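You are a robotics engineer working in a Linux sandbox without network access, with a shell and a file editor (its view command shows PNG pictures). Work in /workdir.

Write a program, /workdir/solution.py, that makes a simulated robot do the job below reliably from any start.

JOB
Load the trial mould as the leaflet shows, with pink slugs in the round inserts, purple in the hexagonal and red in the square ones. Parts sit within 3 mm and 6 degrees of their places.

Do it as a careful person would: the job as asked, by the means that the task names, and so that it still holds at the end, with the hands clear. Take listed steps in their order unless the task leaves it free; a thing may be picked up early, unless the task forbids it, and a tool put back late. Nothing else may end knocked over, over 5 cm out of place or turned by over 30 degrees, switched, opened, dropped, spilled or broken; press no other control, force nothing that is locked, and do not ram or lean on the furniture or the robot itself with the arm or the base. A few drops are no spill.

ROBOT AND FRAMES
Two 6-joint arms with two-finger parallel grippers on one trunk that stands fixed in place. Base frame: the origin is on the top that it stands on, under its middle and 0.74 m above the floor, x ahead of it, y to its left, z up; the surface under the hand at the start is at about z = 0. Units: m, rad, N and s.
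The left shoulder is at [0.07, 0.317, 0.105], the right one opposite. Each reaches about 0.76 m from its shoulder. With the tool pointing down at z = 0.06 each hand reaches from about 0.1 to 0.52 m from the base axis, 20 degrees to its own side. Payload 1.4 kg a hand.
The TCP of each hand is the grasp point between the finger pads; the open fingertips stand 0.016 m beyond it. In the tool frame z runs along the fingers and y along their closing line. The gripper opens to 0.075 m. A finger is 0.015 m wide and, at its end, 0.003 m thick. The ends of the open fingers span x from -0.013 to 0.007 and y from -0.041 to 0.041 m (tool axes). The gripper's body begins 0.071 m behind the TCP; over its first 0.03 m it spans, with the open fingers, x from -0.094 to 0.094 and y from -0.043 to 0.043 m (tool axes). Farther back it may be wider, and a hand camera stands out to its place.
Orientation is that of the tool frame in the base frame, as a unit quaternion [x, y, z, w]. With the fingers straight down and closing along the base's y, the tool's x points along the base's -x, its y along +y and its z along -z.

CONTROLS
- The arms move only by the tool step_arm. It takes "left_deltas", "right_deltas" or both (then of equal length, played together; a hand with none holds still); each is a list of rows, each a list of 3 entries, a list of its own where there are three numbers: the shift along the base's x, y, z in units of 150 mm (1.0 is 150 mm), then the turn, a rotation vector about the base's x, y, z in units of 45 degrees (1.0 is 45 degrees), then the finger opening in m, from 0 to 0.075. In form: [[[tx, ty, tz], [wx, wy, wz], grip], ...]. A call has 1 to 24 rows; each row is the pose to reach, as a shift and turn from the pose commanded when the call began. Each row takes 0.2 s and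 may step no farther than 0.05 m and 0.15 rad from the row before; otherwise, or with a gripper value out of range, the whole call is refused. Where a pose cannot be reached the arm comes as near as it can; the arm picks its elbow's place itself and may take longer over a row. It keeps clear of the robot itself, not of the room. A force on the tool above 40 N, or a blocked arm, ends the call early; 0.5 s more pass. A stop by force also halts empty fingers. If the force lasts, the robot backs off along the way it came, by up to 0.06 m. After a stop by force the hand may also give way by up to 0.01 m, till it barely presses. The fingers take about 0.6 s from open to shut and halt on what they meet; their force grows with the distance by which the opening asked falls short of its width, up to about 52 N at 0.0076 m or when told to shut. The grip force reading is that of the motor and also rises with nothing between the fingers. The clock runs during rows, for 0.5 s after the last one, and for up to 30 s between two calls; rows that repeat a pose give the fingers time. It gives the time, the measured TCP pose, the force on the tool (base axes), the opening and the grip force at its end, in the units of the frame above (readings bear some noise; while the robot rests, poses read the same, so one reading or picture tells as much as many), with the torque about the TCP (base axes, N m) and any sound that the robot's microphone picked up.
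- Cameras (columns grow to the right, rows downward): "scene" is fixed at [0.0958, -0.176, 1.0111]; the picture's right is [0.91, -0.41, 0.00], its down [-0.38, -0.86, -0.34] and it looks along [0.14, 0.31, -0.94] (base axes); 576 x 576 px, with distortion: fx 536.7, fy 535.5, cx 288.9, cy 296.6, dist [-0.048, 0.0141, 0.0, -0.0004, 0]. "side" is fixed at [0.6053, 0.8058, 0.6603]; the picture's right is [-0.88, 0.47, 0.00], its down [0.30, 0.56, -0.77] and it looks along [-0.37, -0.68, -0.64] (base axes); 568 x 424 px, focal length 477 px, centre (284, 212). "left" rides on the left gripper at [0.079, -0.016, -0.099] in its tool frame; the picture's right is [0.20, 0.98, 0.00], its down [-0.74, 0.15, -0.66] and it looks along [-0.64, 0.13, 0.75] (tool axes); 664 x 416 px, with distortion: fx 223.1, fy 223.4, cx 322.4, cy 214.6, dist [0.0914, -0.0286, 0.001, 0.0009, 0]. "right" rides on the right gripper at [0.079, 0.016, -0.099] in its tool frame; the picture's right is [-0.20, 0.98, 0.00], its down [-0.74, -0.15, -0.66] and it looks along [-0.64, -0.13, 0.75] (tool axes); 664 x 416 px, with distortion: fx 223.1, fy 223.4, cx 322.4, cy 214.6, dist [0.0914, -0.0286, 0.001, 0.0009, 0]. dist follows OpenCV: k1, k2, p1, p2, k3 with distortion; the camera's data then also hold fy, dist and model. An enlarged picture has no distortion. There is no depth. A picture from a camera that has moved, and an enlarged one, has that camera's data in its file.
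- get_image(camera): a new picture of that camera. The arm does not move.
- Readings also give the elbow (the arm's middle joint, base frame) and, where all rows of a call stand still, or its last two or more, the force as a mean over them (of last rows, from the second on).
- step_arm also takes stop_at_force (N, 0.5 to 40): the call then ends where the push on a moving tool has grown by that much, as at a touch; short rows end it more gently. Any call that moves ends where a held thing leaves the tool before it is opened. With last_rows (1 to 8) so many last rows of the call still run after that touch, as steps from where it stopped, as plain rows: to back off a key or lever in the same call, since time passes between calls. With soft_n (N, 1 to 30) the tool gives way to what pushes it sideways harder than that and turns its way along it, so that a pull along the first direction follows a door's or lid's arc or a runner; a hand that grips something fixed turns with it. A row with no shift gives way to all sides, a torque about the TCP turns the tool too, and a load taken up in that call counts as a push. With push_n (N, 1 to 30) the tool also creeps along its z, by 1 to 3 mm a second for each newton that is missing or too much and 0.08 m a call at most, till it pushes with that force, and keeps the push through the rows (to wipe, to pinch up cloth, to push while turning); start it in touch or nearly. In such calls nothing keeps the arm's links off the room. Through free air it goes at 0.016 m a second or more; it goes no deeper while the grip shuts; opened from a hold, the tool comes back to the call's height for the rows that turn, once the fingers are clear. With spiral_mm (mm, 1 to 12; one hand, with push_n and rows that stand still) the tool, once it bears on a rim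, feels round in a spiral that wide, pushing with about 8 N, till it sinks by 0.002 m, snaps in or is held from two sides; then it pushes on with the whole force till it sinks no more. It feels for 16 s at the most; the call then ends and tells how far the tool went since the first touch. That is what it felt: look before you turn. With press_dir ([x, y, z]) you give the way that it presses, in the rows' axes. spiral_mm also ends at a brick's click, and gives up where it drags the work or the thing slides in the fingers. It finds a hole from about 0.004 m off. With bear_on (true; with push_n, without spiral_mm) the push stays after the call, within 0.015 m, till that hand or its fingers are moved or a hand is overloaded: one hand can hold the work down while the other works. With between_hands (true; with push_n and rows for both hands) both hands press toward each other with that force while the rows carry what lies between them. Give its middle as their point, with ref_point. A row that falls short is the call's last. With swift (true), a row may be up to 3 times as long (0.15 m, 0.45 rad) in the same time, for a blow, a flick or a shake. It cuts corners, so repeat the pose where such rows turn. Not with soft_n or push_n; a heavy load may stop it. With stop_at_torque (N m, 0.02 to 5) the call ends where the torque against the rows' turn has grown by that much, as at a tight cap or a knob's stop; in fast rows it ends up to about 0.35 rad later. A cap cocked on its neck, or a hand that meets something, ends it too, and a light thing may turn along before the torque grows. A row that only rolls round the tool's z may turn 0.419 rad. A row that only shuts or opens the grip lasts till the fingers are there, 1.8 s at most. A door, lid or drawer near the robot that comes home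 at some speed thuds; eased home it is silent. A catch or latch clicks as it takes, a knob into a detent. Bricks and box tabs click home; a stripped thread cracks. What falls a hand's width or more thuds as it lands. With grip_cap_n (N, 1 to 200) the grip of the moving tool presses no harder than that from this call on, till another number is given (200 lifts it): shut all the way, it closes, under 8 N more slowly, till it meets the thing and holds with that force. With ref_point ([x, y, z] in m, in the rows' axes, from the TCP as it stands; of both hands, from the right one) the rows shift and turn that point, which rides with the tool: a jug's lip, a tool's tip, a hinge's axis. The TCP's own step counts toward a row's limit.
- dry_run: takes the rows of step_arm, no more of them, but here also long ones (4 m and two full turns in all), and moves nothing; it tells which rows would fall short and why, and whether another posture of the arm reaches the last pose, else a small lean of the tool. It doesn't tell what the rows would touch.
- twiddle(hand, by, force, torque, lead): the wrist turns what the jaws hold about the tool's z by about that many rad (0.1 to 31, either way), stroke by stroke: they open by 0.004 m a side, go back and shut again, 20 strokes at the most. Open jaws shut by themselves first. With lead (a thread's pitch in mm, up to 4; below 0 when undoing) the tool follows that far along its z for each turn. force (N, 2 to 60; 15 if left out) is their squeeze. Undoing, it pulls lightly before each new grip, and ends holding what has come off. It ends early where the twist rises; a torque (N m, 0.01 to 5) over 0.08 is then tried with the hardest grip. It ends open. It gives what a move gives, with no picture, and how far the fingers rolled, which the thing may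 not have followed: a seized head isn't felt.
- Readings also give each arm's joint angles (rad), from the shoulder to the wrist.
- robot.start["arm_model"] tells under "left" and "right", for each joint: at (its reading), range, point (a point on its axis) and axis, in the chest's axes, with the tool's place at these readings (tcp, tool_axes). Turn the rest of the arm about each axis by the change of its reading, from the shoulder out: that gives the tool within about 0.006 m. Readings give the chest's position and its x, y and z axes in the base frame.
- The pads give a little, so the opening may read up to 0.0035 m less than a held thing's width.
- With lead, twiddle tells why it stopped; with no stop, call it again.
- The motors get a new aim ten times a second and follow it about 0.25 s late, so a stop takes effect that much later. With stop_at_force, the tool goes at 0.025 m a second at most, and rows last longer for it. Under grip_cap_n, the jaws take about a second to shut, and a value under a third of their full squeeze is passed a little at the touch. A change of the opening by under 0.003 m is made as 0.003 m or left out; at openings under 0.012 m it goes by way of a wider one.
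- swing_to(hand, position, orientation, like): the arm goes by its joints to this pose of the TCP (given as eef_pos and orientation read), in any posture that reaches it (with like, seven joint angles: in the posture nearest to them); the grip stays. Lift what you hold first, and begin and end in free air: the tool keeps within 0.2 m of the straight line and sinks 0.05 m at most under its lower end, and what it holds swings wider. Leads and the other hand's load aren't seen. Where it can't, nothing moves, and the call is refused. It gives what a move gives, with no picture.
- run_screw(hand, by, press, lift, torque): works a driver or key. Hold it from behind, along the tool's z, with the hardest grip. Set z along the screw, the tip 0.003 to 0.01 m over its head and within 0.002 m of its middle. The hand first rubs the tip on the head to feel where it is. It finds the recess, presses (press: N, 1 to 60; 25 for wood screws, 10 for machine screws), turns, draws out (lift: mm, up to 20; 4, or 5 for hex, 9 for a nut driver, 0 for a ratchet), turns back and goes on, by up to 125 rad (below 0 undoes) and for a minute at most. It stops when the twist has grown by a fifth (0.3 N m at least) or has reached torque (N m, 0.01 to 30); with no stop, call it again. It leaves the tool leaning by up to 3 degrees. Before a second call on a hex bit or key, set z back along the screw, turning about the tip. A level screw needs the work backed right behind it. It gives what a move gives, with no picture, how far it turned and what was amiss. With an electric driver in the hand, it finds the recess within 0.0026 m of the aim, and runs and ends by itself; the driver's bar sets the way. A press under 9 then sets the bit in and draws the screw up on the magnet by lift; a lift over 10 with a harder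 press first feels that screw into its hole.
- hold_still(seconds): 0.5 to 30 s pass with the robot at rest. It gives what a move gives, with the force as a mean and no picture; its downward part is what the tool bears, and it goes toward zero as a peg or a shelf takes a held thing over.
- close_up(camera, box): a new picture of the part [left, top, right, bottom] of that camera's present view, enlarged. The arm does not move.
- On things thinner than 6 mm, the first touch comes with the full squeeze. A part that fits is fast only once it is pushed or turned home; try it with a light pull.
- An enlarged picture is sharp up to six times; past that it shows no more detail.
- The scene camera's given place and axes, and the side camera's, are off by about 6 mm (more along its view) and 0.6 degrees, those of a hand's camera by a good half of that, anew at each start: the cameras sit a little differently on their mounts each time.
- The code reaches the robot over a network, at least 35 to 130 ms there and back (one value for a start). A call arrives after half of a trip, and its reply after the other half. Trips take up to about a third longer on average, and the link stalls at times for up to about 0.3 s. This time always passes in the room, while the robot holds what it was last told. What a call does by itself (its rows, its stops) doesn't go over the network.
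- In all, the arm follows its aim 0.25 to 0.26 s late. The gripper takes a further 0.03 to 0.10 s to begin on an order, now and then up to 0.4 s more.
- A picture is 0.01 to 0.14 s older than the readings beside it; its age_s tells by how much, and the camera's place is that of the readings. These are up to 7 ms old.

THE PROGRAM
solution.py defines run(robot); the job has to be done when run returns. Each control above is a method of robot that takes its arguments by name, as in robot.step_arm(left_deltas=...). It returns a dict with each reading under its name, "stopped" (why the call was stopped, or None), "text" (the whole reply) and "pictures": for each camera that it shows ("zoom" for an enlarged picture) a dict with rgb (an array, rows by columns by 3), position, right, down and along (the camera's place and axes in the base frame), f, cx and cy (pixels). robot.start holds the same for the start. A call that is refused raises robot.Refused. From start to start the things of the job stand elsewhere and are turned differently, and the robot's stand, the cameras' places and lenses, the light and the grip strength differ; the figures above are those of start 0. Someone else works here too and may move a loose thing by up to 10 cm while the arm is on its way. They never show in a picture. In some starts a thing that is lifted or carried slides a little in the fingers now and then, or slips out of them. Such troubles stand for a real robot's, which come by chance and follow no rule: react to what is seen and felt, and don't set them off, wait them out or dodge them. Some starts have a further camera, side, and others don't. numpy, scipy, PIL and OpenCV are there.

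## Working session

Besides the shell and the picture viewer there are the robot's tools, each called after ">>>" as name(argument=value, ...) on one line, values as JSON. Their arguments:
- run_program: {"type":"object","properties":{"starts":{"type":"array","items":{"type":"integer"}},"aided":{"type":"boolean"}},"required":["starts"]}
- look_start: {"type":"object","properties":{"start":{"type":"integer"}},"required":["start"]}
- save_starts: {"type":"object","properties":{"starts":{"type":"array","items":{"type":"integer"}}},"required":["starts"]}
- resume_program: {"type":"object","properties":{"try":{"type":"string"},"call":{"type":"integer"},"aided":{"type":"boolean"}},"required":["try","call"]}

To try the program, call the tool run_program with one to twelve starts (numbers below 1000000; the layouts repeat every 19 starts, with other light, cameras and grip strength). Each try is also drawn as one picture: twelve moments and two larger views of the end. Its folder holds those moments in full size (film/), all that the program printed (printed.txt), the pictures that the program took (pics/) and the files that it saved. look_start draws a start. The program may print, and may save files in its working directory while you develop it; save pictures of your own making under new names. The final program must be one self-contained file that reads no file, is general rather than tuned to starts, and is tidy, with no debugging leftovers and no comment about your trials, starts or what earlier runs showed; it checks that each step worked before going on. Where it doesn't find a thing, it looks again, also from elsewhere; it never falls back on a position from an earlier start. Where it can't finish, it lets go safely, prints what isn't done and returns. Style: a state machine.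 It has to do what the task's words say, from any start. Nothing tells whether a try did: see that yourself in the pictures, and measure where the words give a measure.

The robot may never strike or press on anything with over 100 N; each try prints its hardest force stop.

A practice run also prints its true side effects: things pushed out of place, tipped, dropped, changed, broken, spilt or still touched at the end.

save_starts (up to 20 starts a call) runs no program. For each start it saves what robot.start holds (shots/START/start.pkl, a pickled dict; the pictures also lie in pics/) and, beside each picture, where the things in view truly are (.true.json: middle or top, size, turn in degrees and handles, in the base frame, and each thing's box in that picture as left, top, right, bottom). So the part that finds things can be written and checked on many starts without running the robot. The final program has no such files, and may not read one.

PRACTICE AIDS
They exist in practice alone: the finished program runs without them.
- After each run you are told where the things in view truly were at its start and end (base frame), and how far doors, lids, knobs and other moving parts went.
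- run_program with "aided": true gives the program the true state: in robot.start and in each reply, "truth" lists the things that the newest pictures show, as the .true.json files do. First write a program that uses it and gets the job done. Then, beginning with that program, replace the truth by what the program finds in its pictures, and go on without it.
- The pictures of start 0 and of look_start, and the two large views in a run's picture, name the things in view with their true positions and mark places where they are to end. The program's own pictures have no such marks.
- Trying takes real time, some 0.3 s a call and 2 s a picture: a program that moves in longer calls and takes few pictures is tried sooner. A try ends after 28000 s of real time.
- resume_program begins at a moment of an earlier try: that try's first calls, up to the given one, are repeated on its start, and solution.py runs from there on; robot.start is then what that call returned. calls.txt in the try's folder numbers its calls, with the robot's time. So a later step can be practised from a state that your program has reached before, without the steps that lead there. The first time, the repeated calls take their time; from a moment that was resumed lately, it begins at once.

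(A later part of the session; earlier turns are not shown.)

```bash
cd /workdir; python3 -c "
import cv2, numpy as np
ims=[cv2.imread(f'runs/002_start0/pics/{i:03d}_zoom.png') for i in range(1,14)]
g=np.vstack([np.hstack(ims[r*3:r*3+3]) for r in range(3)])
cv2.imwrite('pics/z0.png',g)
g=np.vstack([np.hstack(ims[9+r*2:9+r*2+2]) for r in range(2)])
cv2.imwrite('pics/z1.png',g)
"
python3 - <<'EOF'
import pickle, json
for i in range(19):
    d=pickle.load(open(f'/workdir/shots/{i}/start.pkl','rb'))
    s=d['pictures']['scene']
    print(i,list(d['pictures']),s['position'],s['along'],s['f'], d['left_eef_pos'],d['right_eef_pos'], d['chest position'])
    th={}
    for c in d['pictures']:
        for t in json.load(open(f'/workdir/shots/{i}/pics/000_{c}.true.json'))['things']:
            th[(t['name'],tuple(t['centre']))]=t
    for k in sorted(th):
        if 'slug' in k[0] or 'pin' in k[0] or 'insert' in k[0]: continue
        print('    ',k,th[k]['size'],th[k]['yaw'], {a:b for a,b in th[k].items() if a not in('name','centre','size','yaw','box','tilt')})
    print('    ', sorted(set((k[0],tuple(th[k]['size'])) for k in th)))
EOF
```

```text
0 ['scene', 'right', 'left', 'side'] [ 0.0958 -0.176   1.0111] [ 0.1393  0.311  -0.9401] 536.7 [0.1586, 0.5391, 0.135] [0.3975, -0.2977, 0.1315] [-0.0001, 0.0001, 0.1051]
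     ('mould base', (0.304, 0.218, 0.014)) [0.2, 0.128, 0.028] -87.0 {'foot_top_z': [0.0, 0.028]}
     [('guide pin', (0.018, 0.018, 0.057)), ('hexagonal insert', (0.03, 0.035, 0.028)), ('mould base', (0.2, 0.128, 0.028)), ('round insert', (0.032, 0.032, 0.028)), ('silicone slug', (0.018, 0.018, 0.022)), ('square insert', (0.028, 0.028, 0.028))]
1 ['scene', 'right', 'left', 'side'] [-0.5301 -1.0966  0.8608] [ 0.5701  0.5794 -0.5824] 743.7 [0.3974, 0.2976, 0.1325] [0.398, -0.2972, 0.1309] [-0.0, -0.0, 0.105]
     ('mould base', (0.245, -0.332, 0.014)) [0.2, 0.128, 0.028] -92.0 {'foot_top_z': [0.0, 0.028]}
     [('guide pin', (0.018, 0.018, 0.057)), ('hexagonal insert', (0.03, 0.035, 0.028)), ('mould base', (0.2, 0.128, 0.028)), ('round insert', (0.032, 0.032, 0.028)), ('silicone slug', (0.018, 0.018, 0.022)), ('square insert', (0.028, 0.028, 0.028))]
2 ['scene', 'right', 'left', 'side'] [-0.2206  0.328   0.8826] [ 0.3978 -0.587  -0.7051] 743.7 [0.3989, 0.2972, 0.1319] [0.3977, -0.2974, 0.131] [-0.0001, -0.0001, 0.1049]
     ('mould base', (0.224, -0.355, 0.014)) [0.2, 0.128, 0.028] -94.0 {'foot_top_z': [0.0, 0.028]}
     [('guide pin', (0.018, 0.018, 0.057)), ('hexagonal insert', (0.03, 0.035, 0.028)), ('mould base', (0.2, 0.128, 0.028)), ('round insert', (0.032, 0.032, 0.028)), ('silicone slug', (0.018, 0.018, 0.022)), ('square insert', (0.028, 0.028, 0.028))]
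3 ['scene', 'right', 'left', 'side'] [-0.0776 -1.0704  0.486 ] [ 0.346   0.8256 -0.4457] 547.5 [0.398, 0.2975, 0.139] [0.3968, -0.2976, 0.1313] [0.0, 0.0001, 0.1051]
     ('mould base', (0.213, -0.347, 0.014)) [0.2, 0.128, 0.028] -77.0 {'foot_top_z': [0.0, 0.028]}
     [('guide pin', (0.018, 0.018, 0.057)), ('hexagonal insert', (0.03, 0.035, 0.028)), ('mould base', (0.2, 0.128, 0.028)), ('round insert', (0.032, 0.032, 0.028)), ('silicone slug', (0.018, 0.018, 0.022)), ('square insert', (0.028, 0.028, 0.028))]
4 ['scene', 'right', 'left', 'side'] [ 0.1595 -1.1577  0.424 ] [ 0.0991  0.9206 -0.3776] 498.9 [0.3987, 0.2972, 0.1316] [0.3976, -0.2974, 0.1313] [0.0002, 0.0, 0.1049]
     ('mould base', (0.246, -0.359, 0.014)) [0.2, 0.128, 0.028] -89.0 {'foot_top_z': [0.0, 0.028]}
     [('guide pin', (0.018, 0.018, 0.057)), ('hexagonal insert', (0.03, 0.035, 0.028)), ('mould base', (0.2, 0.128, 0.028)), ('round insert', (0.032, 0.032, 0.028)), ('silicone slug', (0.018, 0.018, 0.022)), ('square insert', (0.028, 0.028, 0.028))]
5 ['scene', 'right', 'left', 'side'] [-0.1691 -0.9335  0.7531] [ 0.3967  0.6033 -0.6919] 630.0 [0.3964, 0.2975, 0.1317] [0.3979, -0.2975, 0.131] [-0.0, 0.0001, 0.105]
     ('mould base', (0.217, -0.353, 0.014)) [0.2, 0.128, 0.028] -107.0 {'foot_top_z': [0.0, 0.028]}
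     [('guide pin', (0.018, 0.018, 0.057)), ('hexagonal insert', (0.03, 0.035, 0.028)), ('mould base', (0.2, 0.128, 0.028)), ('round insert', (0.032, 0.032, 0.028)), ('silicone slug', (0.018, 0.018, 0.022)), ('square insert', (0.028, 0.028, 0.028))]
6 ['scene', 'right', 'left', 'side'] [-0.0173 -0.998   0.7341] [ 0.3115  0.6326 -0.7091] 538.3 [0.3998, 0.2971, 0.1108] [0.3992, -0.297, 0.1306] [0.0001, 0.0001, 0.1051]
     ('mould base', (0.23, -0.365, 0.014)) [0.2, 0.128, 0.028] -91.0 {'foot_top_z': [0.0, 0.028]}
     [('guide pin', (0.018, 0.018, 0.057)), ('hexagonal insert', (0.03, 0.035, 0.028)), ('mould base', (0.2, 0.128, 0.028)), ('round insert', (0.032, 0.032, 0.028)), ('silicone slug', (0.018, 0.018, 0.022)), ('square insert', (0.028, 0.028, 0.028))]
7 ['scene', 'right', 'left', 'side'] [ 0.0694 -1.0645  0.4924] [ 0.2564  0.855  -0.4508] 510.9 [0.3988, 0.2973, 0.1319] [0.3978, -0.2973, 0.1311] [-0.0, -0.0001, 0.105]
     ('mould base', (0.281, -0.307, 0.014)) [0.2, 0.128, 0.028] -83.0 {'foot_top_z': [0.0, 0.028]}
     [('guide pin', (0.018, 0.018, 0.057)), ('hexagonal insert', (0.03, 0.035, 0.028)), ('mould base', (0.2, 0.128, 0.028)), ('round insert', (0.032, 0.032, 0.028)), ('silicone slug', (0.018, 0.018, 0.022)), ('square insert', (0.028, 0.028, 0.028))]
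8 ['scene', 'right', 'left', 'side'] [ 0.422  -0.0317  1.1178] [-0.2483  0.329  -0.9111] 564.2 [0.1585, 0.5399, 0.1321] [0.3971, -0.2977, 0.1311] [-0.0001, 0.0, 0.1051]
     ('mould base', (0.238, 0.362, 0.014)) [0.2, 0.128, 0.028] -93.0 {'foot_top_z': [0.0, 0.028]}
     [('guide pin', (0.018, 0.018, 0.057)), ('hexagonal insert', (0.03, 0.035, 0.028)), ('mould base', (0.2, 0.128, 0.028)), ('round insert', (0.032, 0.032, 0.028)), ('silicone slug', (0.018, 0.018, 0.022)), ('square insert', (0.028, 0.028, 0.028))]
9 ['scene', 'right', 'left', 'side'] [-0.1567 -1.3001  0.8435] [ 0.3292  0.7292 -0.5998] 743.7 [0.3989, 0.2971, 0.1329] [0.3973, -0.2971, 0.1317] [-0.0, 0.0, 0.105]
     ('mould base', (0.222, -0.339, 0.014)) [0.2, 0.128, 0.028] -103.0 {'foot_top_z': [0.0, 0.028]}
     [('guide pin', (0.018, 0.018, 0.057)), ('hexagonal insert', (0.03, 0.035, 0.028)), ('mould base', (0.2, 0.128, 0.028)), ('round insert', (0.032, 0.032, 0.028)), ('silicone slug', (0.018, 0.018, 0.022)), ('square insert', (0.028, 0.028, 0.028))]
10 ['scene', 'right', 'left', 'side'] [ 0.1708 -1.1718  0.4224] [ 0.0214  0.9318 -0.3624] 471.0 [0.399, 0.2971, 0.1317] [0.3994, -0.298, 0.1309] [-0.0, -0.0001, 0.105]
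     ('mould base', (0.222, -0.349, 0.014)) [0.2, 0.128, 0.028] -92.0 {'foot_top_z': [0.0, 0.028]}
     [('guide pin', (0.018, 0.018, 0.057)), ('hexagonal insert', (0.03, 0.035, 0.028)), ('mould base', (0.2, 0.128, 0.028)), ('round insert', (0.032, 0.032, 0.028)), ('silicone slug', (0.018, 0.018, 0.022)), ('square insert', (0.028, 0.028, 0.028))]
11 ['scene', 'right', 'left', 'side'] [ 0.2009 -0.0365  1.1805] [-0.008  -0.1732 -0.9848] 416.7 [0.399, 0.2975, 0.1315] [0.3992, -0.2972, 0.1307] [0.0001, -0.0, 0.1051]
     ('mould base', (0.215, -0.36, 0.014)) [0.2, 0.128, 0.028] -84.0 {'foot_top_z': [0.0, 0.028]}
     [('guide pin', (0.018, 0.018, 0.057)), ('hexagonal insert', (0.03, 0.035, 0.028)), ('mould base', (0.2, 0.128, 0.028)), ('round insert', (0.032, 0.032, 0.028)), ('silicone slug', (0.018, 0.018, 0.022)), ('square insert', (0.028, 0.028, 0.028))]
12 ['scene', 'right', 'left', 'side'] [ 0.1468 -0.9905  0.7789] [ 0.1264  0.6452 -0.7535] 558.9 [0.3993, 0.2972, 0.1317] [0.3986, -0.2977, 0.131] [0.0001, -0.0001, 0.105]
     ('mould base', (0.228, -0.36, 0.014)) [0.2, 0.128, 0.028] -96.0 {'foot_top_z': [0.0, 0.028]}
     [('guide pin', (0.018, 0.018, 0.057)), ('hexagonal insert', (0.03, 0.035, 0.028)), ('mould base', (0.2, 0.128, 0.028)), ('round insert', (0.032, 0.032, 0.028)), ('silicone slug', (0.018, 0.018, 0.022)), ('square insert', (0.028, 0.028, 0.028))]
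13 ['scene', 'right', 'left', 'side'] [0.3582 0.4735 0.9071] [-0.0989 -0.6841 -0.7226] 698.2 [0.3986, 0.2973, 0.1316] [0.3985, -0.2977, 0.1307] [0.0001, -0.0001, 0.105]
     ('mould base', (0.289, -0.278, 0.014)) [0.2, 0.128, 0.028] -91.0 {'foot_top_z': [0.0, 0.028]}
     [('guide pin', (0.018, 0.018, 0.057)), ('hexagonal insert', (0.03, 0.035, 0.028)), ('mould base', (0.2, 0.128, 0.028)), ('round insert', (0.032, 0.032, 0.028)), ('silicone slug', (0.018, 0.018, 0.022)), ('square insert', (0.028, 0.028, 0.028))]
14 ['scene', 'right', 'left', 'side'] [ 0.2328 -0.8566  0.9139] [ 0.0366  0.537  -0.8428] 568.1 [0.3989, 0.2977, 0.1319] [0.3991, -0.298, 0.131] [0.0001, -0.0001, 0.1051]
     ('mould base', (0.223, -0.366, 0.014)) [0.2, 0.128, 0.028] -88.0 {'foot_top_z': [0.0, 0.028]}
     [('guide pin', (0.018, 0.018, 0.057)), ('hexagonal insert', (0.03, 0.035, 0.028)), ('mould base', (0.2, 0.128, 0.028)), ('round insert', (0.032, 0.032, 0.028)), ('silicone slug', (0.018, 0.018, 0.022)), ('square insert', (0.028, 0.028, 0.028))]
15 ['scene', 'right', 'left', 'side'] [-0.1446 -0.4267  0.8495] [ 0.3477  0.6911 -0.6336] 743.7 [0.1873, 0.6259, 0.1209] [0.3981, -0.2974, 0.131] [-0.0, -0.0001, 0.1053]
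     ('mould base', (0.281, 0.412, 0.014)) [0.2, 0.128, 0.028] -78.0 {'foot_top_z': [0.0, 0.028]}
     [('guide pin', (0.018, 0.018, 0.057)), ('hexagonal insert', (0.03, 0.035, 0.028)), ('mould base', (0.2, 0.128, 0.028)), ('round insert', (0.032, 0.032, 0.028)), ('silicone slug', (0.018, 0.018, 0.022)), ('square insert', (0.028, 0.028, 0.028))]
16 ['scene', 'right', 'left', 'side'] [ 0.0666 -1.0897  0.4871] [ 0.2946  0.8438 -0.4485] 546.0 [0.3969, 0.2976, 0.1331] [0.3995, -0.2976, 0.1307] [0.0, -0.0002, 0.105]
     ('mould base', (0.288, -0.304, 0.014)) [0.2, 0.128, 0.028] -87.0 {'foot_top_z': [0.0, 0.028]}
     [('guide pin', (0.018, 0.018, 0.057)), ('hexagonal insert', (0.03, 0.035, 0.028)), ('mould base', (0.2, 0.128, 0.028)), ('round insert', (0.032, 0.032, 0.028)), ('silicone slug', (0.018, 0.018, 0.022)), ('square insert', (0.028, 0.028, 0.028))]
17 ['scene', 'right', 'left', 'side'] [ 0.0906 -0.1478  1.1129] [ 0.1928 -0.0333 -0.9807] 459.5 [0.3993, 0.2972, 0.1238] [0.3984, -0.2977, 0.131] [-0.0001, -0.0002, 0.105]
     ('mould base', (0.264, -0.281, 0.014)) [0.2, 0.128, 0.028] -86.0 {'foot_top_z': [0.0, 0.028]}
     [('guide pin', (0.018, 0.018, 0.057)), ('hexagonal insert', (0.03, 0.035, 0.028)), ('mould base', (0.2, 0.128, 0.028)), ('round insert', (0.032, 0.032, 0.028)), ('silicone slug', (0.018, 0.018, 0.022)), ('square insert', (0.028, 0.028, 0.028))]
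18 ['scene', 'right', 'left', 'side'] [-0.0178 -1.139   0.3316] [ 0.2946  0.921  -0.255 ] 469.9 [0.3997, 0.2971, 0.119] [0.3974, -0.2977, 0.1316] [0.0001, 0.0002, 0.105]
     ('mould base', (0.245, -0.35, 0.014)) [0.2, 0.128, 0.028] -89.0 {'foot_top_z': [0.0, 0.028]}
     [('guide pin', (0.018, 0.018, 0.057)), ('hexagonal insert', (0.03, 0.035, 0.028)), ('mould base', (0.2, 0.128, 0.028)), ('round insert', (0.032, 0.032, 0.028)), ('silicone slug', (0.018, 0.018, 0.022)), ('square insert', (0.028, 0.028, 0.028))]
```

View /workdir/pics/z0.png

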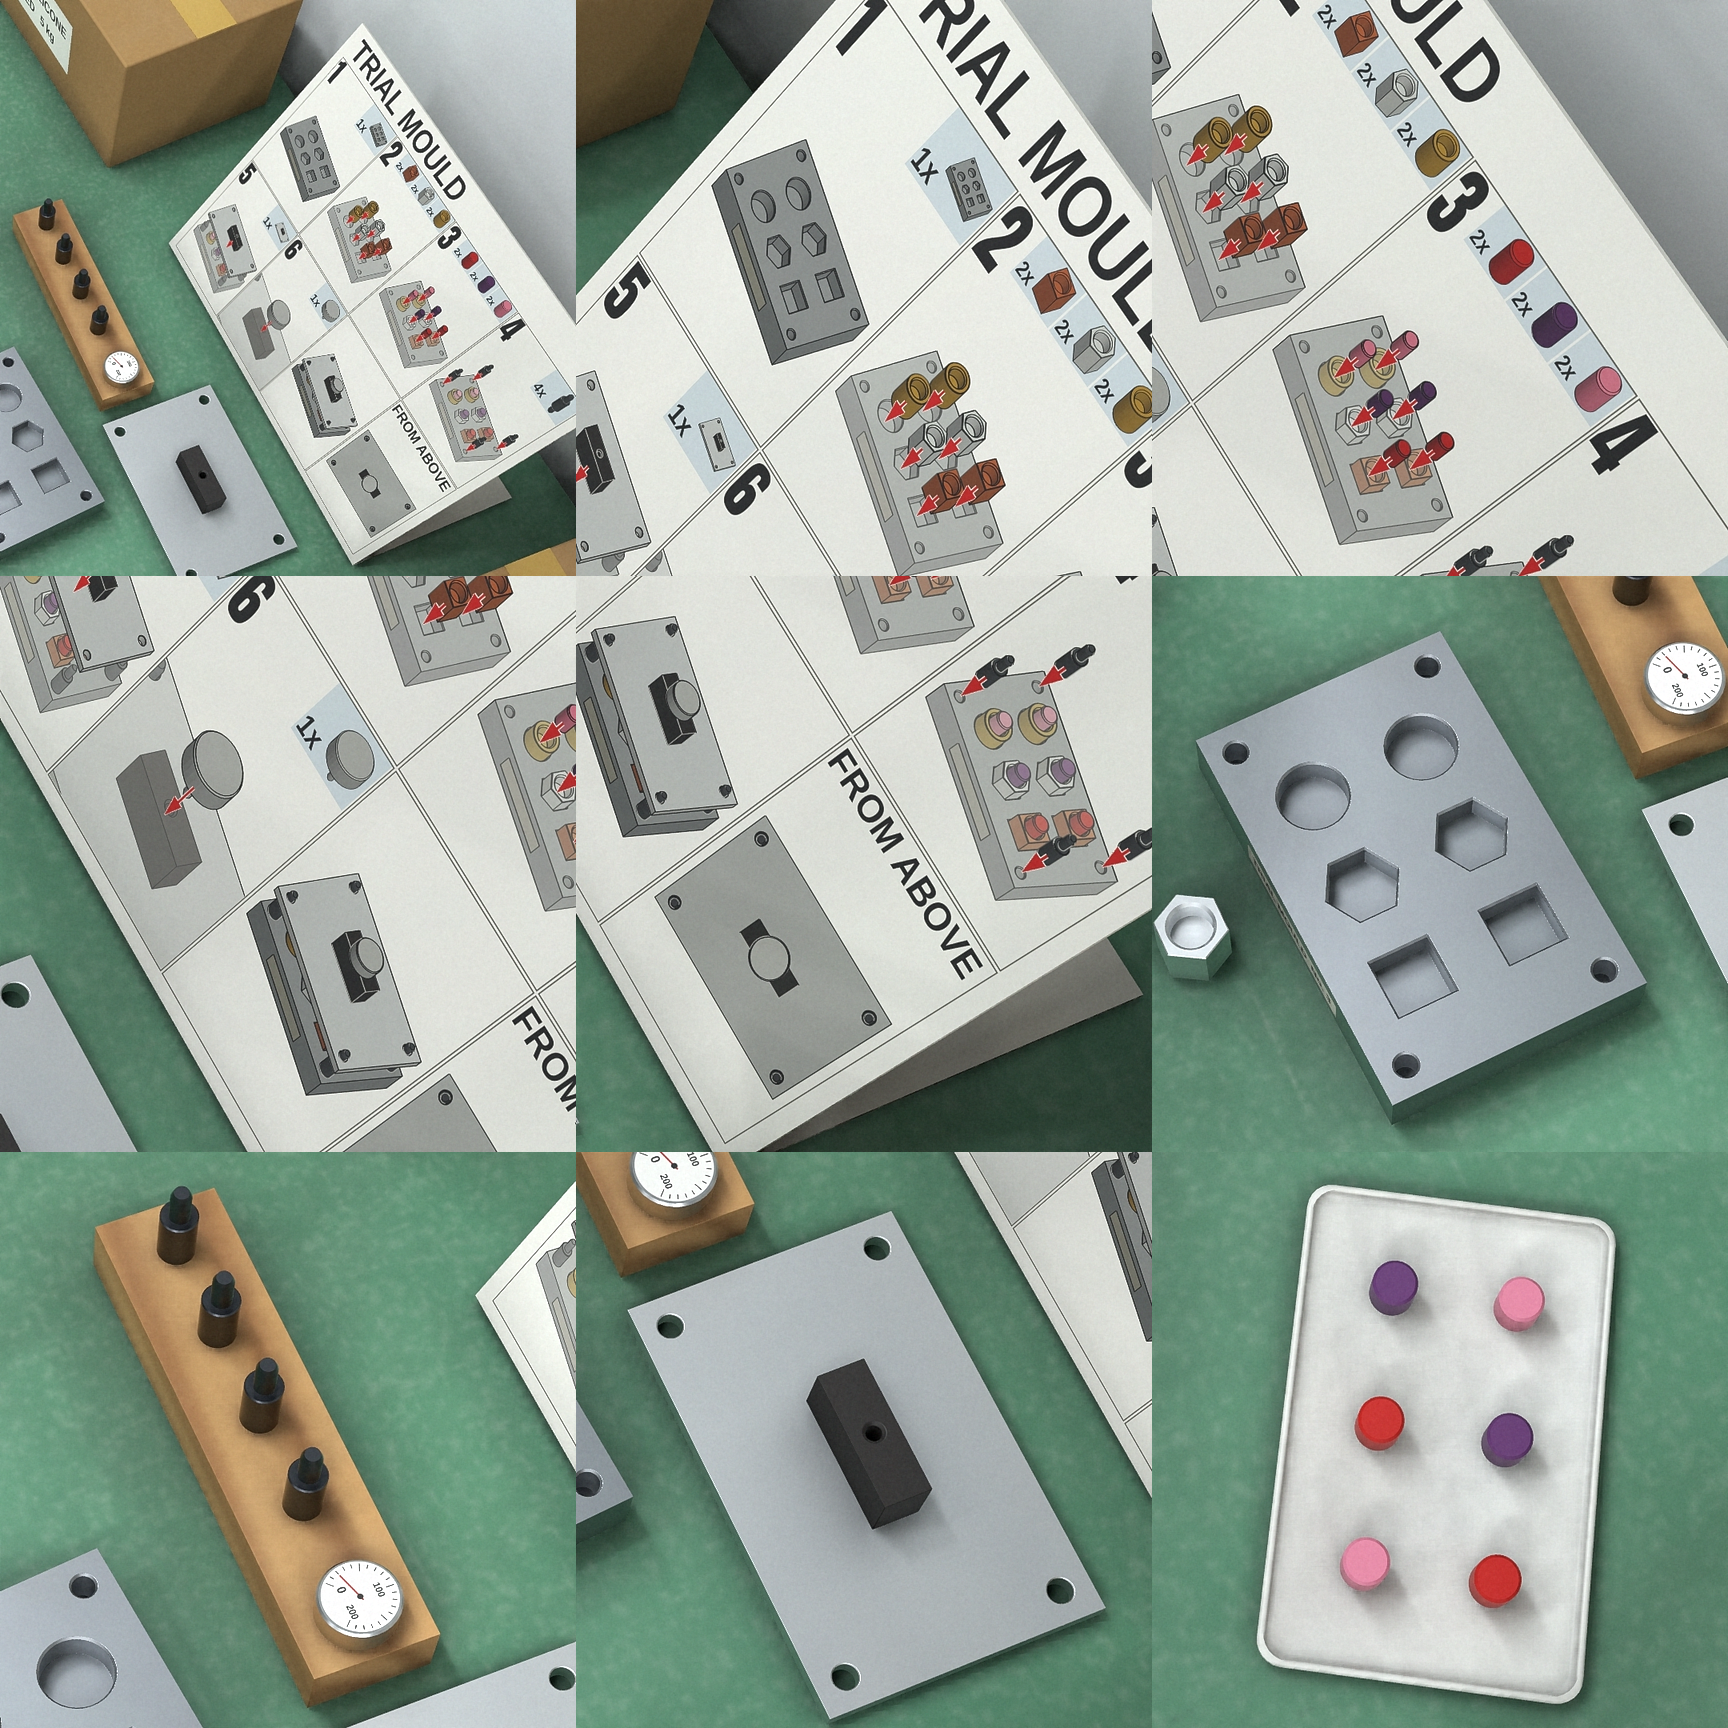

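View /workdir/pics/z1.png

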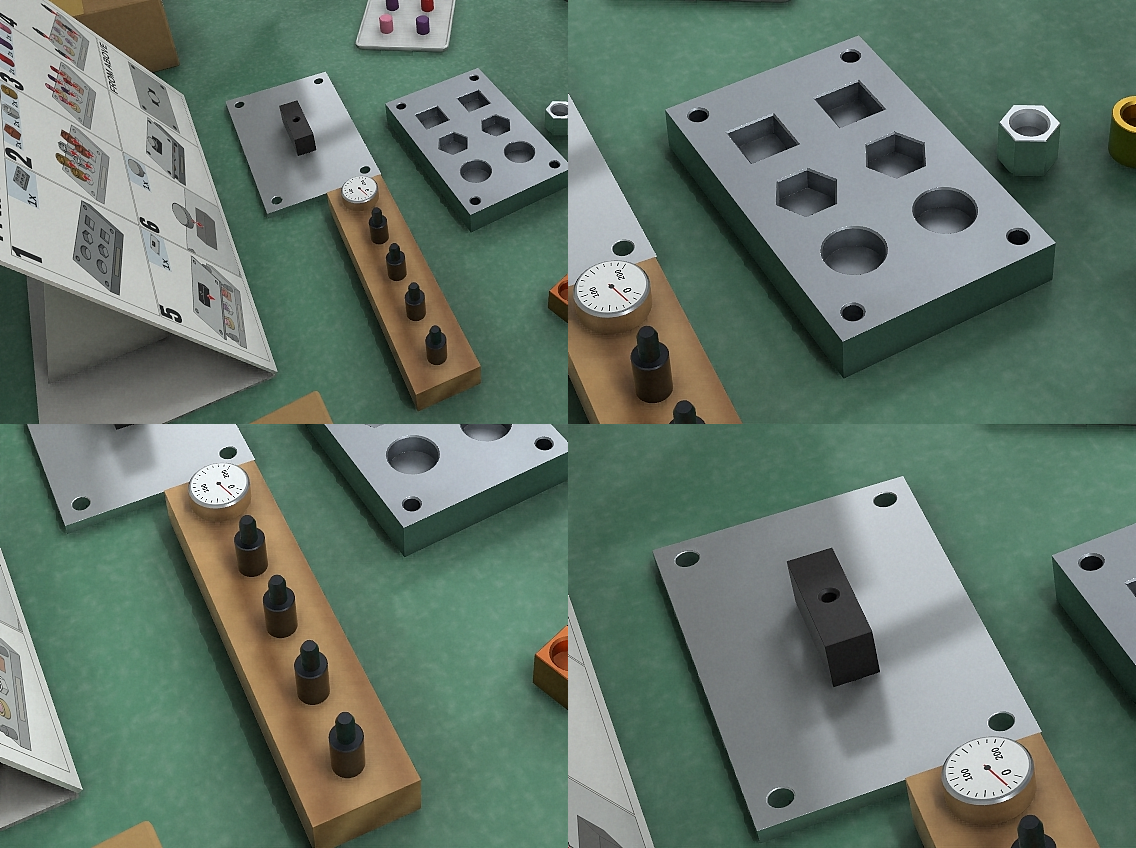

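```bash
cd /workdir; mkdir -p dev; cat > dev/truth.py <<'EOF'
import pickle, json, numpy as np
def things(i):
    th={}
    for c in ('scene','left','right','side'):
        try: L=json.load(open(f'/workdir/shots/{i}/pics/000_{c}.true.json'))['things']
        except FileNotFoundError: continue
        for t in L: th[(t['name'],tuple(t['centre']))]=t
    return [th[k] for k in sorted(th)]
if __name__=='__main__':
    for i in range(19):
        T=things(i)
        b=[t for t in T if t['name']=='mould base'][0]
        o=np.array([0.06,0.3*np.sign(b['centre'][1])])
        s=f'{i:2d} '
        for t in T:
            d=np.array(t['centre'][:2])-o
            s+=f"{t['name'][:2]}{np.hypot(*d):.2f}/{np.degrees(np.arctan2(d[1],d[0])):.0f} "
        print(s)
EOF
python3 dev/truth.py
cat > solution.py <<'EOF'
import numpy as np, time, pickle
def run(robot):
    def show(tag,r,t0):
        print(tag, 'wall %.2f'%(time.time()-t0), r['clock'], r['right_eef_pos'], r['right_orientation'], r['right_contact_force'], r['stopped'], list(r.get('pictures',{})), type(r.get('pictures')))
    t0=time.time()
    r=robot.step_arm(right_deltas=[[[-0.2*k,-0.05*k,0],[0,0,0],0.075] for k in range(1,5)])
    show('move',r,t0); print(r['text']); print(r.keys())
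    for k in range(6):
        t0=time.time()
        r=robot.step_arm(right_deltas=[[[0.001/0.15,0,0],[0,0,0],0.075]])
        show('x+1',r,t0)
    for k in range(6):
        t0=time.time()
        r=robot.step_arm(right_deltas=[[[0,0.001/0.15,0],[0,0,0],0.075]])
        show('y+1',r,t0)
    for k in range(6):
        t0=time.time()
        r=robot.step_arm(right_deltas=[[[0,-0.001/0.15,0],[0,0,0],0.075]])
        show('y-1',r,t0)
    t0=time.time()
    r=robot.hold_still(seconds=2); show('hold',r,t0)
    t0=time.time()
    r=robot.get_image(camera='right'); print(time.time()-t0, r.keys(), r['text'])
    t0=time.time()
    r=robot.close_up(camera='right', box=[220,100,420,260]); print(time.time()-t0, r.keys(), r['text'])
    t0=time.time()
    r=robot.dry_run(right_deltas=[[[1,0,0],[0,0,0],0.075],[[2,0,0],[0,0,0],0.075],[[-1.2,0,-0.6],[0,0,0],0.075]]); print(time.time()-t0, r)
    print([a for a in dir(robot) if not a.startswith('_')])
EOF
```

```text
 0 gu0.40/1 gu0.40/7 gu0.41/14 gu0.43/20 he0.16/-27 he0.31/44 mo0.26/-19 ro0.09/-31 ro0.20/36 si0.43/-70 si0.40/-64 si0.47/-67 si0.37/-58 si0.44/-61 sq0.13/22 sq0.30/29 
 1 gu0.35/9 gu0.37/17 gu0.39/23 gu0.41/29 he0.24/63 he0.22/31 mo0.19/-10 ro0.25/41 ro0.34/53 si0.35/-83 si0.30/-81 si0.24/-79 si0.36/-75 si0.31/-72 sq0.16/64 sq0.10/40 
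 2 gu0.36/27 gu0.36/19 gu0.36/11 gu0.37/4 he0.30/69 he0.23/23 mo0.17/-19 ro0.22/47 ro0.34/48 si0.36/-74 si0.31/-70 si0.26/-65 si0.38/-67 si0.33/-62 sq0.19/62 sq0.29/42 
 3 gu0.38/20 gu0.41/26 gu0.44/31 gu0.47/35 he0.25/76 he0.28/21 mo0.16/-17 ro0.11/62 ro0.21/55 si0.35/-74 si0.30/-69 si0.26/-62 si0.37/-67 si0.33/-62 sq0.27/45 sq0.33/34 
 4 gu0.38/31 gu0.37/24 gu0.37/16 gu0.37/9 he0.19/78 he0.26/27 mo0.20/-18 ro0.17/37 ro0.33/49 si0.28/-67 si0.33/-69 si0.38/-70 si0.34/-61 si0.39/-63 sq0.12/48 sq0.27/43 
 5 gu0.35/-1 gu0.37/6 gu0.39/12 gu0.41/18 he0.28/62 he0.24/27 mo0.17/-19 ro0.18/38 ro0.32/50 si0.37/-78 si0.33/-73 si0.29/-66 si0.40/-72 si0.36/-67 sq0.15/70 sq0.28/37 
 6 gu0.39/23 gu0.41/28 gu0.45/33 gu0.48/37 he0.20/88 he0.34/-3 mo0.18/-21 ro0.21/49 ro0.32/50 si0.36/-73 si0.32/-66 si0.40/-67 si0.29/-58 si0.36/-61 sq0.21/73 sq0.30/35 
 7 gu0.40/9 gu0.42/15 gu0.43/21 gu0.46/27 he0.26/74 he0.28/41 mo0.22/-2 ro0.11/23 ro0.50/38 si0.31/-65 si0.27/-58 si0.24/-48 si0.35/-59 si0.31/-52 sq0.26/59 sq0.38/37 
 8 gu0.41/28 gu0.44/33 gu0.47/37 gu0.51/40 he0.34/87 he0.32/42 mo0.19/19 ro0.33/53 ro0.45/60 si0.16/-73 si0.21/-76 si0.27/-77 si0.22/-63 si0.28/-67 sq0.20/86 sq0.22/66 
 9 gu0.39/9 gu0.40/16 gu0.42/22 gu0.45/27 he0.27/70 he0.25/26 mo0.17/-14 ro0.18/41 ro0.40/46 si0.26/-72 si0.32/-73 si0.37/-73 si0.32/-64 si0.38/-66 sq0.32/35 sq0.29/18 
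10 gu0.34/22 gu0.38/27 gu0.42/32 gu0.46/35 he0.26/74 he0.23/21 mo0.17/-17 ro0.18/32 ro0.33/52 si0.25/-77 si0.31/-78 si0.36/-79 si0.32/-69 si0.37/-71 sq0.13/44 sq0.26/43 
11 gu0.32/20 gu0.35/27 gu0.38/32 gu0.42/37 he0.26/78 he0.31/-3 mo0.17/-21 ro0.19/51 ro0.35/54 si0.27/-76 si0.32/-78 si0.37/-79 si0.33/-69 si0.38/-72 sq0.19/71 sq0.28/41 
12 gu0.37/22 gu0.40/28 gu0.43/33 gu0.47/37 he0.24/59 he0.30/2 mo0.18/-20 ro0.15/46 ro0.31/48 si0.37/-72 si0.32/-68 si0.28/-63 si0.39/-65 si0.35/-61 sq0.15/82 sq0.29/37 
13 gu0.40/18 gu0.42/24 gu0.45/30 gu0.47/35 he0.33/68 he0.32/35 mo0.23/5 ro0.11/35 ro0.28/50 si0.28/-72 si0.24/-62 si0.32/-66 si0.22/-50 si0.29/-57 sq0.24/62 sq0.20/51 
14 gu0.45/39 gu0.42/34 gu0.40/28 gu0.39/21 he0.21/40 he0.29/25 mo0.18/-22 ro0.17/25 ro0.38/43 si0.29/-63 si0.34/-64 si0.39/-64 si0.35/-56 si0.40/-57 sq0.16/57 sq0.25/47 
15 gu0.47/34 gu0.51/38 gu0.55/41 gu0.59/44 he0.36/46 he0.49/56 mo0.25/27 ro0.23/66 ro0.43/55 si0.12/-37 si0.16/-53 si0.20/-62 si0.19/-40 si0.23/-50 sq0.33/69 sq0.47/49 
16 gu0.44/25 gu0.47/30 gu0.50/35 gu0.53/39 he0.26/36 he0.40/44 mo0.23/-1 ro0.22/47 ro0.38/32 si0.26/-60 si0.31/-62 si0.37/-64 si0.33/-54 si0.38/-56 sq0.14/51 sq0.34/41 
17 gu0.46/16 gu0.47/21 gu0.49/27 gu0.52/31 he0.30/73 he0.30/39 mo0.20/5 ro0.14/54 ro0.25/48 si0.22/-64 si0.27/-64 si0.32/-64 si0.28/-54 si0.33/-56 sq0.35/45 sq0.38/38 
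18 gu0.38/25 gu0.38/18 gu0.37/11 gu0.38/3 he0.29/68 he0.31/27 mo0.19/-15 ro0.18/33 ro0.36/48 si0.34/-81 si0.29/-78 si0.25/-72 si0.36/-74 si0.32/-69 sq0.22/63 sq0.27/37 
```

>>> run_program(starts=[1], aided=true)

```text
start 1: the program ran to its end; ended at 18 s after 23 calls; force stops 0; side effects: none; picture: runs/003_start1/film.png
truly, at the start (base frame, m): mould base middle [0.245, -0.332, 0.014], turned -92.0 degrees; round insert middle [0.25, -0.136, 0.014], turned -75.0 degrees; silicone slug middle [0.104, -0.648, 0.015], turned -91.0 degrees; hexagonal insert middle [0.168, -0.084, 0.014], turned -62.0 degrees; round insert middle [0.268, -0.028, 0.014], turned -100.0 degrees; silicone slug middle [0.155, -0.595, 0.015], turned -91.0 degrees; silicone slug middle [0.107, -0.54, 0.015], turned -91.0 degrees; square insert middle [0.135, -0.236, 0.014], turned -73.0 degrees; silicone slug middle [0.154, -0.649, 0.015], turned -91.0 degrees; square insert middle [0.13, -0.158, 0.014], turned -122.0 degrees; silicone slug middle [0.105, -0.594, 0.015], turned -91.0 degrees; guide pin middle [0.418, -0.101, 0.041], turned -94.0 degrees; hexagonal insert middle [0.248, -0.188, 0.014], turned -93.0 degrees; guide pin middle [0.415, -0.148, 0.041], turned -94.0 degrees; guide pin middle [0.411, -0.196, 0.041], turned -94.0 degrees; guide pin middle [0.408, -0.244, 0.041], turned -94.0 degrees
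truly, at the end (base frame, m): mould base middle [0.245, -0.332, 0.014], turned -92.0 degrees; round insert middle [0.25, -0.136, 0.014], turned -75.0 degrees; silicone slug middle [0.104, -0.648, 0.015], turned -91.0 degrees; hexagonal insert middle [0.168, -0.084, 0.014], turned -62.0 degrees; round insert middle [0.268, -0.028, 0.014], turned -100.0 degrees; silicone slug middle [0.155, -0.595, 0.015], turned -91.0 degrees; silicone slug middle [0.107, -0.54, 0.015], turned -91.0 degrees; square insert middle [0.135, -0.236, 0.014], turned -73.0 degrees; silicone slug middle [0.154, -0.649, 0.015], turned -91.0 degrees; square insert middle [0.13, -0.158, 0.014], turned -122.0 degrees; silicone slug middle [0.105, -0.594, 0.015], turned -91.0 degrees; guide pin middle [0.418, -0.101, 0.041], turned -94.0 degrees; hexagonal insert middle [0.248, -0.188, 0.014], turned -93.0 degrees; guide pin middle [0.415, -0.148, 0.041], turned -94.0 degrees; guide pin middle [0.411, -0.196, 0.041], turned -94.0 degrees; guide pin middle [0.408, -0.244, 0.041], turned -94.0 degrees
 (row 2: joint 4 at its end (1 is at the shoulder); short by 0.146 m and 0.0 rad; no clear posture reaches the last pose from here)', 'truth': [{'name': 'mould base', 'centre': [0.245, -0.332, 0.014], 'size': [0.2, 0.128, 0.028], 'yaw': -92.0, 'tilt': 0, 'foot_top_z': [0.0, 0.028]}, {'name': 'round insert', 'centre': [0.25, -0.136, 0.014], 'size': [0.032, 0.032, 0.028], 'yaw': -75.0, 'tilt': 0, 'foot_top_z': [0.0, 0.028]}, {'name': 'silicone slug', 'centre': [0.104, -0.648, 0.015], 'size': [0.018, 0.018, 0.022], 'yaw': -91.0, 'tilt': 0, 'foot_top_z': [0.004, 0.026]}, {'name': 'hexagonal insert', 'centre': [0.168, -0.084, 0.014], 'size': [0.03, 0.035, 0.028], 'yaw': -62.0, 'tilt': 0, 'foot_top_z': [0.0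, 0.028]}, {'name': 'round insert', 'centre': [0.268, -0.028, 0.014], 'size': [0.032, 0.032, 0.028], 'yaw': -100.0, 'tilt': 0, 'foot_top_z': [0.0, 0.028]}, {'name': 'silicone slug', 'centre': [0.155, -0.595, 0.015], 'size': [0.018, 0.018, 0.022], 'yaw': -91.0, 'tilt': 0, 'foot_top_z': [0.004, 0.026]}, {'name': 'silicone slug', 'centre': [0.107, -0.54, 0.015], 'size': [0.018, 0.018, 0.022], 'yaw': -91.0, 'tilt': 0, 'foot_top_z': [0.004, 0.026]}, {'name': 'square insert', 'centre': [0.135, -0.236, 0.014], 'size': [0.028, 0.028, 0.028], 'yaw': -73.0, 'tilt': 0, 'foot_top_z': [0.0, 0.028]}, {'name': 'silicone slug', 'centre': [0.154, -0.649, 0.015], 'size': [0.018, 0.018, 0.022], 'yaw': -91.0, 'tilt': 0, 'foot_top_z': [0.004, 0.026]}, {'name': 'square insert', 'centre': [0.13, -0.158, 0.014], 'size': [0.028, 0.028, 0.028], 'yaw': -122.0, 'tilt': 0, 'foot_top_z': [0.0, 0.028]}, {'name': 'silicone slug', 'centre': [0.105, -0.594, 0.015], 'size': [0.018, 0.018, 0.022], 'yaw': -91.0, 'tilt': 0, 'foot_top_z': [0.004, 0.026]}, {'name': 'guide pin', 'centre': [0.418, -0.101, 0.041], 'size': [0.018, 0.018, 0.057], 'yaw': -94.0, 'tilt': 0, 'foot_top_z': [0.012, 0.069]}, {'name': 'hexagonal insert', 'centre': [0.248, -0.188, 0.014], 'size': [0.03, 0.035, 0.028], 'yaw': -93.0, 'tilt': 0, 'foot_top_z': [0.0, 0.028]}, {'name': 'guide pin', 'centre': [0.415, -0.148, 0.041], 'size': [0.018, 0.018, 0.057], 'yaw': -94.0, 'tilt': 0, 'foot_top_z': [0.012, 0.069]}, {'name': 'guide pin', 'centre': [0.411, -0.196, 0.041], 'size': [0.018, 0.018, 0.057], 'yaw': -94.0, 'tilt': 0, 'foot_top_z': [0.012, 0.069]}, {'name': 'guide pin', 'centre': [0.408, -0.244, 0.041], 'size': [0.018, 0.018, 0.057], 'yaw': -94.0, 'tilt': 0, 'foot_top_z': [0.012, 0.069]}], 'pictures': {}}
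['Refused', 'start']
```

```bash
cd /workdir; cut -c1-700 runs/003_start1/printed.txt; ls runs/003_start1/pics; cat runs/003_start1/calls.txt | head -30
```

```text
move wall 0.54 1.4 [0.2797, -0.3267, 0.1305] [0.003, 1.0, 0.002, 0.0] [2.8, -0.1, 1.3] None [] <class 'dict'>
clock: 1.4
left_eef_pos: [0.3974, 0.2974, 0.1326]
left_orientation: [-0.002, 1.0, -0.002, -0.001]
left_contact_force: [0.0, -0.6, 0.7]
left_torque: [0.04, -0.01, 0.01]
left_grip_width: 0.0751
left_grip_force: 0.0
left_joint angles: [0.005, 0.435, 0.0, 1.265, 1.443, 1.567, 0.009]
left_elbow: [0.191, 0.2991, 0.345]
right_eef_pos: [0.2797, -0.3267, 0.1305]
right_orientation: [0.003, 1.0, 0.002, 0.0]
right_contact_force: [2.8, -0.1, 1.3]
right_torque: [-0.02, -0.01, -0.05]
right_grip_width: 0.0751
right_grip_force: 0.0
right_joint angles: [-0.103, -0.028, 0.0, 1.831, 1.337, 1.567, -0.096]
right_elbow: [0.073, -0.301, 0.369]
right joints allow a turn about the tool's z of: [2.269, -2.094]
chest position: [-0.0, -0.0, 0.105]
chest axes: [[1.0, 0.0, 0.0], [0.0, 1.0, 0.0], [0.0, 0.0, 1.0]]
dict_keys(['stopped', 'text', 'clock', 'left_eef_pos', 'left_orientation', 'left_contact_force', 'left_torque', 'left_grip_width', 'left_grip_force', 'left_joint angles', 'left_elbow', 'right_eef_pos', 'right_orientation', 'right_contact_force', 'right_torque', 'right_grip_width', 'right_grip_force', 'right_joint angles', 'right_elbow', "right joints allow a turn about the tool's z of", 'chest position', 'chest axes', 'truth', 'pictures'])
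x+1 wall 0.30 2.2 [0.2791, -0.3271, 0.1306] [0.003, 1.0, 0.002, 0.0] [0.7, 0.2, -1.4] None [] <class 'dict'>
x+1 wall 0.28 2.9 [0.28, -0.327, 0.1305] [0.003, 1.0, 0.002, 0.0] [-2.6, 0.2, -1.4] None [] <class 'dict'>
x+1 wall 0.28 3.7 [0.2806, -0.327, 0.1306] [0.003, 1.0, 0.002, 0.0] [-2.5, 1.1, -1.2] None [] <class 'dict'>
x+1 wall 0.28 4.5 [0.2814, -0.3272, 0.1305] [0.003, 1.0, 0.002, 0.0] [-2.1, 0.7, -2.0] None [] <class 'dict'>
x+1 wall 0.28 5.2 [0.2821, -0.3271, 0.1303] [0.003, 1.0, 0.002, -0.001] [-2.0, 0.8, -0.6] None [] <class 'dict'>
x+1 wall 0.60 6.0 [0.2837, -0.3273, 0.1312] [0.003, 1.0, 0.002, 0.001] [-3.5, 0.0, -2.0] None [] <class 'dict'>
y+1 wall 0.28 6.8 [0.2841, -0.3264, 0.1312] [0.001, 1.0, 0.002, 0.001] [-0.5, -0.7, -0.9] None [] <class 'dict'>
y+1 wall 0.28 7.6 [0.2842, -0.3259, 0.1312] [0.0, 1.0, 0.002, 0.001] [-0.4, -0.7, -0.7] None [] <class 'dict'>
y+1 wall 0.28 8.3 [0.284, -0.3252, 0.1312] [0.0, 1.0, 0.002, 0.001] [-1.0, -1.7, -0.2] None [] <class 'dict'>
y+1 wall 0.28 9.1 [0.2844, -0.3245, 0.1312] [0.0, 1.0, 0.002, 0.001] [-1.0, -0.8, -0.7] None [] <class 'dict'>
y+1 wall 0.29 9.9 [0.2842, -0.323, 0.131] [0.0, 1.0, 0.002, 0.001] [2.3, -0.7, 0.2] None [] <class 'dict'>
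y+1 wall 0.27 10.6 [0.2844, -0.3222, 0.1309] [0.0, 1.0, 0.002, 0.001] [0.0, -1.0, -0.1] None [] <class 'dict'>
y-1 wall 0.58 11.4 [0.2841, -0.323, 0.131] [0.002, 1.0, 0.002, 0.001] [2.0, -0.4, 1.0] None [] <class 'dict'>
y-1 wall 0.27 12.2 [0.2842, -0.3231, 0.131] [0.002, 1.0, 0.002, 0.001] [-0.9, 1.0, -0.4] None [] <class 'dict'>
y-1 wall 0.27 12.9 [0.2841, -0.3235, 0.131] [0.003, 1.0, 0.002, 0.001] [1.5, 0.7, 1.1] None [] <class 'dict'>
y-1 wall 0.28 13.7 [0.284, -0.3247, 0.1309] [0.003, 1.0, 0.002, 0.001] [-0.9, -0.1, 0.1] None [] <class 'dict'>
y-1 wall 0.28 14.5 [0.284, -0.3261, 0.1309] [0.003, 1.0, 0.002, 0.001] [-1.0, 0.3, -0.5] None [] <class 'dict'>
y-1 wall 0.28 15.2 [0.2836, -0.3273, 0.1308] [0.003, 1.0, 0.002, 0.001] [-1.8, 1.4, -0.7] None [] <class 'dict'>
hold wall 0.73 17.8 [0.2837, -0.3274, 0.1308] [0.003, 1.0, 0.002, 0.001] [-1.5, 0.7, 0.1] None [] <class 'dict'>
0.7383146286010742 dict_keys(['stopped', 'text', 'taken', 'truth', 'pictures']) taken
0.44265127182006836 dict_keys(['stopped', 'text', '2.64 times; it has an f, cx and cy of its own', 'truth', 'pictures']) 2.64 times; it has an f, cx and cy of its own
0.15557074546813965 {'stopped': None, 'text': 'right hand would fall short: row 2, 3 (row 2: joint 4 at its end (1 is at the shoulder); short by 0.146 m and 0.0 rad; no clear posture reaches the last pose from here)', 'right hand would fall short': 'row 2, 3 (row 2: joint 4 at its end (1 is at the shoulder); short by 0.146 m and 0.0 rad; no clear posture reaches the last pose from here)', 'truth': [{'name': 'mould base', 'centre': [0.245, -0.332, 0.014], 'size': [0.2, 0.128, 0.028], 'yaw': -92.0, 'tilt': 0, 'foot_top_z': [0.0, 0.028]}, {'name': 'round insert', 'centre': [0.25, -0.136, 0.014], 'size': [0.032, 0.032, 0.028], 'yaw': -75.0, 'tilt': 0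, 'foot_top_z': [0.0, 0.028]}, {'name': 'silic
['Refused', 'start']
000_left.json
000_left.png
000_right.json
000_right.png
000_scene.json
000_scene.png
000_side.json
000_side.png
024_right.json
024_right.png
025_zoom.json
025_zoom.png
1 1.4 s step_arm
2 2.2 s step_arm
3 2.9 s step_arm
4 3.7 s step_arm
5 4.5 s step_arm
6 5.2 s step_arm
7 6.0 s step_arm
8 6.8 s step_arm
9 7.6 s step_arm
10 8.3 s step_arm
11 9.1 s step_arm
12 9.9 s step_arm
13 10.6 s step_arm
14 11.4 s step_arm
15 12.2 s step_arm
16 12.9 s step_arm
17 13.7 s step_arm
18 14.5 s step_arm
19 15.2 s step_arm
20 17.8 s hold_still
21 17.9 s get_image
22 17.9 s close_up
23 18.0 s dry_run
```

```bash
cd /workdir; cat > dev/lib0.py <<'EOF'
import numpy as np, time, pickle
from scipy.spatial.transform import Rotation as Rot
DOWN=np.diag([-1.,1,-1])
def Rz(a): return Rot.from_rotvec([0,0,a]).as_matrix()
def Ry(a): return Rot.from_rotvec([0,a,0]).as_matrix()
def ori(yaw,tilt=0): return Rz(np.radians(yaw))@Ry(-np.radians(tilt))@DOWN
class H:
    def __init__(s,robot,side):
        s.robot=robot; s.side=side; s.r=robot.start; s.grip=0.075; s.log=[]
    @property
    def p(s): return np.array(s.r[s.side+'_eef_pos'])
    @property
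    def R(s): return Rot.from_quat(s.r[s.side+'_orientation']).as_matrix()
    def rows(s,dp,dw,grip=None,step=0.04,astep=0.12,hold=0):
        if grip is not None: s.grip=grip
        n=max(1,int(np.ceil(max(np.linalg.norm(dp)/step,np.linalg.norm(dw)/astep))))
        return [[list(np.array(dp)*min(k,n)/n/0.15),list(np.array(dw)*min(k,n)/n/(np.pi/4)),s.grip] for k in range(1,n+1+hold)]
    def rel(s,dp,dw=(0,0,0),grip=None,step=0.04,hold=0,**kw):
        s.r=s.robot.step_arm(**{s.side+'_deltas':s.rows(dp,dw,grip,step,hold=hold)},**kw)
        if s.r['stopped']: print('STOPPED',s.r['stopped'])
        return s.r
    def goto(s,p,R,grip=None,n=2,**kw):
        for k in range(n):
            s.rel(np.array(p)-s.p,Rot.from_matrix(R@s.R.T).as_rotvec(),grip,**kw)
        s.show('goto err %s'%np.round(1000*(s.p-p),1))
    def show(s,tag):
        r=s.r; print(tag,r['clock'],r[s.side+'_eef_pos'],'F',r[s.side+'_contact_force'],'T',r[s.side+'_torque'],'w',r[s.side+'_grip_width'],r[s.side+'_grip_force'],r[s.side+'_joint angles'])
    def pic(s,tag,cam=None,box=None):
        cam=cam or s.side
        r=s.robot.get_image(camera=cam) if box is None else s.robot.close_up(camera=cam,box=[int(b) for b in box])
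        p=list(r['pictures'].values())[0]
        s.log.append(dict(tag=tag,cam=cam,pic=p,reading={k:v for k,v in s.r.items() if k not in('pictures','text','truth')},truth=r.get('truth')))
        return p
    def zoom_at(s,tag,cam,X,half):
        c=s.robot.start['pictures'][cam] if cam in('scene','side') else s.last
        d=np.array(X)-c['position']; z=d@c['along']
        u=c['cx']+c['f']*(d@c['right'])/z; v=c['cy']+c['f']*(d@c['down'])/z
        hp=half*c['f']/z; h,w=c['rgb'].shape[:2]
        return s.pic(tag,cam,[max(0,u-hp),max(0,v-hp),min(w,u+hp),min(h,v+hp)])
    def save(s): pickle.dump(s.log,open('log.pkl','wb'))
EOF
cat dev/lib0.py > solution.py; cat >> solution.py <<'EOF'
def run(robot):
    h=H(robot,'right')
    try:
        for cam in('scene','side'): h.zoom_at('grip',cam,h.p+[0,0,0.06],0.14)
        h.goto([0.245,-0.332,0.16],ori(0)); h.pic('mould hi'); h.pic('mould hi',box=[130,0,530,250])
        for cam in('scene','side'): h.zoom_at('grip',cam,h.p+[0,0,0.06],0.14)
        h.goto([0.245,-0.332,0.09],ori(0),grip=0.03); h.pic('mould lo'); h.pic('mould lo',box=[130,0,530,250])
        h.goto([0.245,-0.332,0.10],ori(60),grip=0.0); h.pic('mould lo'); h.pic('mould lo',box=[130,0,530,250])
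        for cam in('scene','side'): h.zoom_at('grip',cam,h.p+[0,0,0.06],0.14)
        h.goto([0.30,-0.2,0.14],ori(0),grip=0.075); h.pic('mid')
        h.goto([0.40,-0.244,0.12],ori(0),grip=0.075); h.pic('pins'); h.pic('pins',box=[200,50,440,200])
        h.goto([0.408,-0.244,0.10],ori(0),grip=0.05); h.pic('pins'); h.pic('pins',box=[200,50,440,200])
        h.goto([0.38,-0.5,0.12],ori(-20),grip=0.075); h.pic('lid'); h.pic('lid',box=[130,0,530,250])
        h.goto([0.13,-0.595,0.10],ori(-75),grip=0.075); h.pic('slug'); h.pic('slug',box=[130,0,530,250])
        for cam in('scene','side'):
            h.zoom_at('mould',cam,[0.245,-0.332,0.02],0.12)
            h.zoom_at('rack',cam,[0.41,-0.2,0.03],0.14)
    finally: h.save()
EOF
```

```text
(no output)
```

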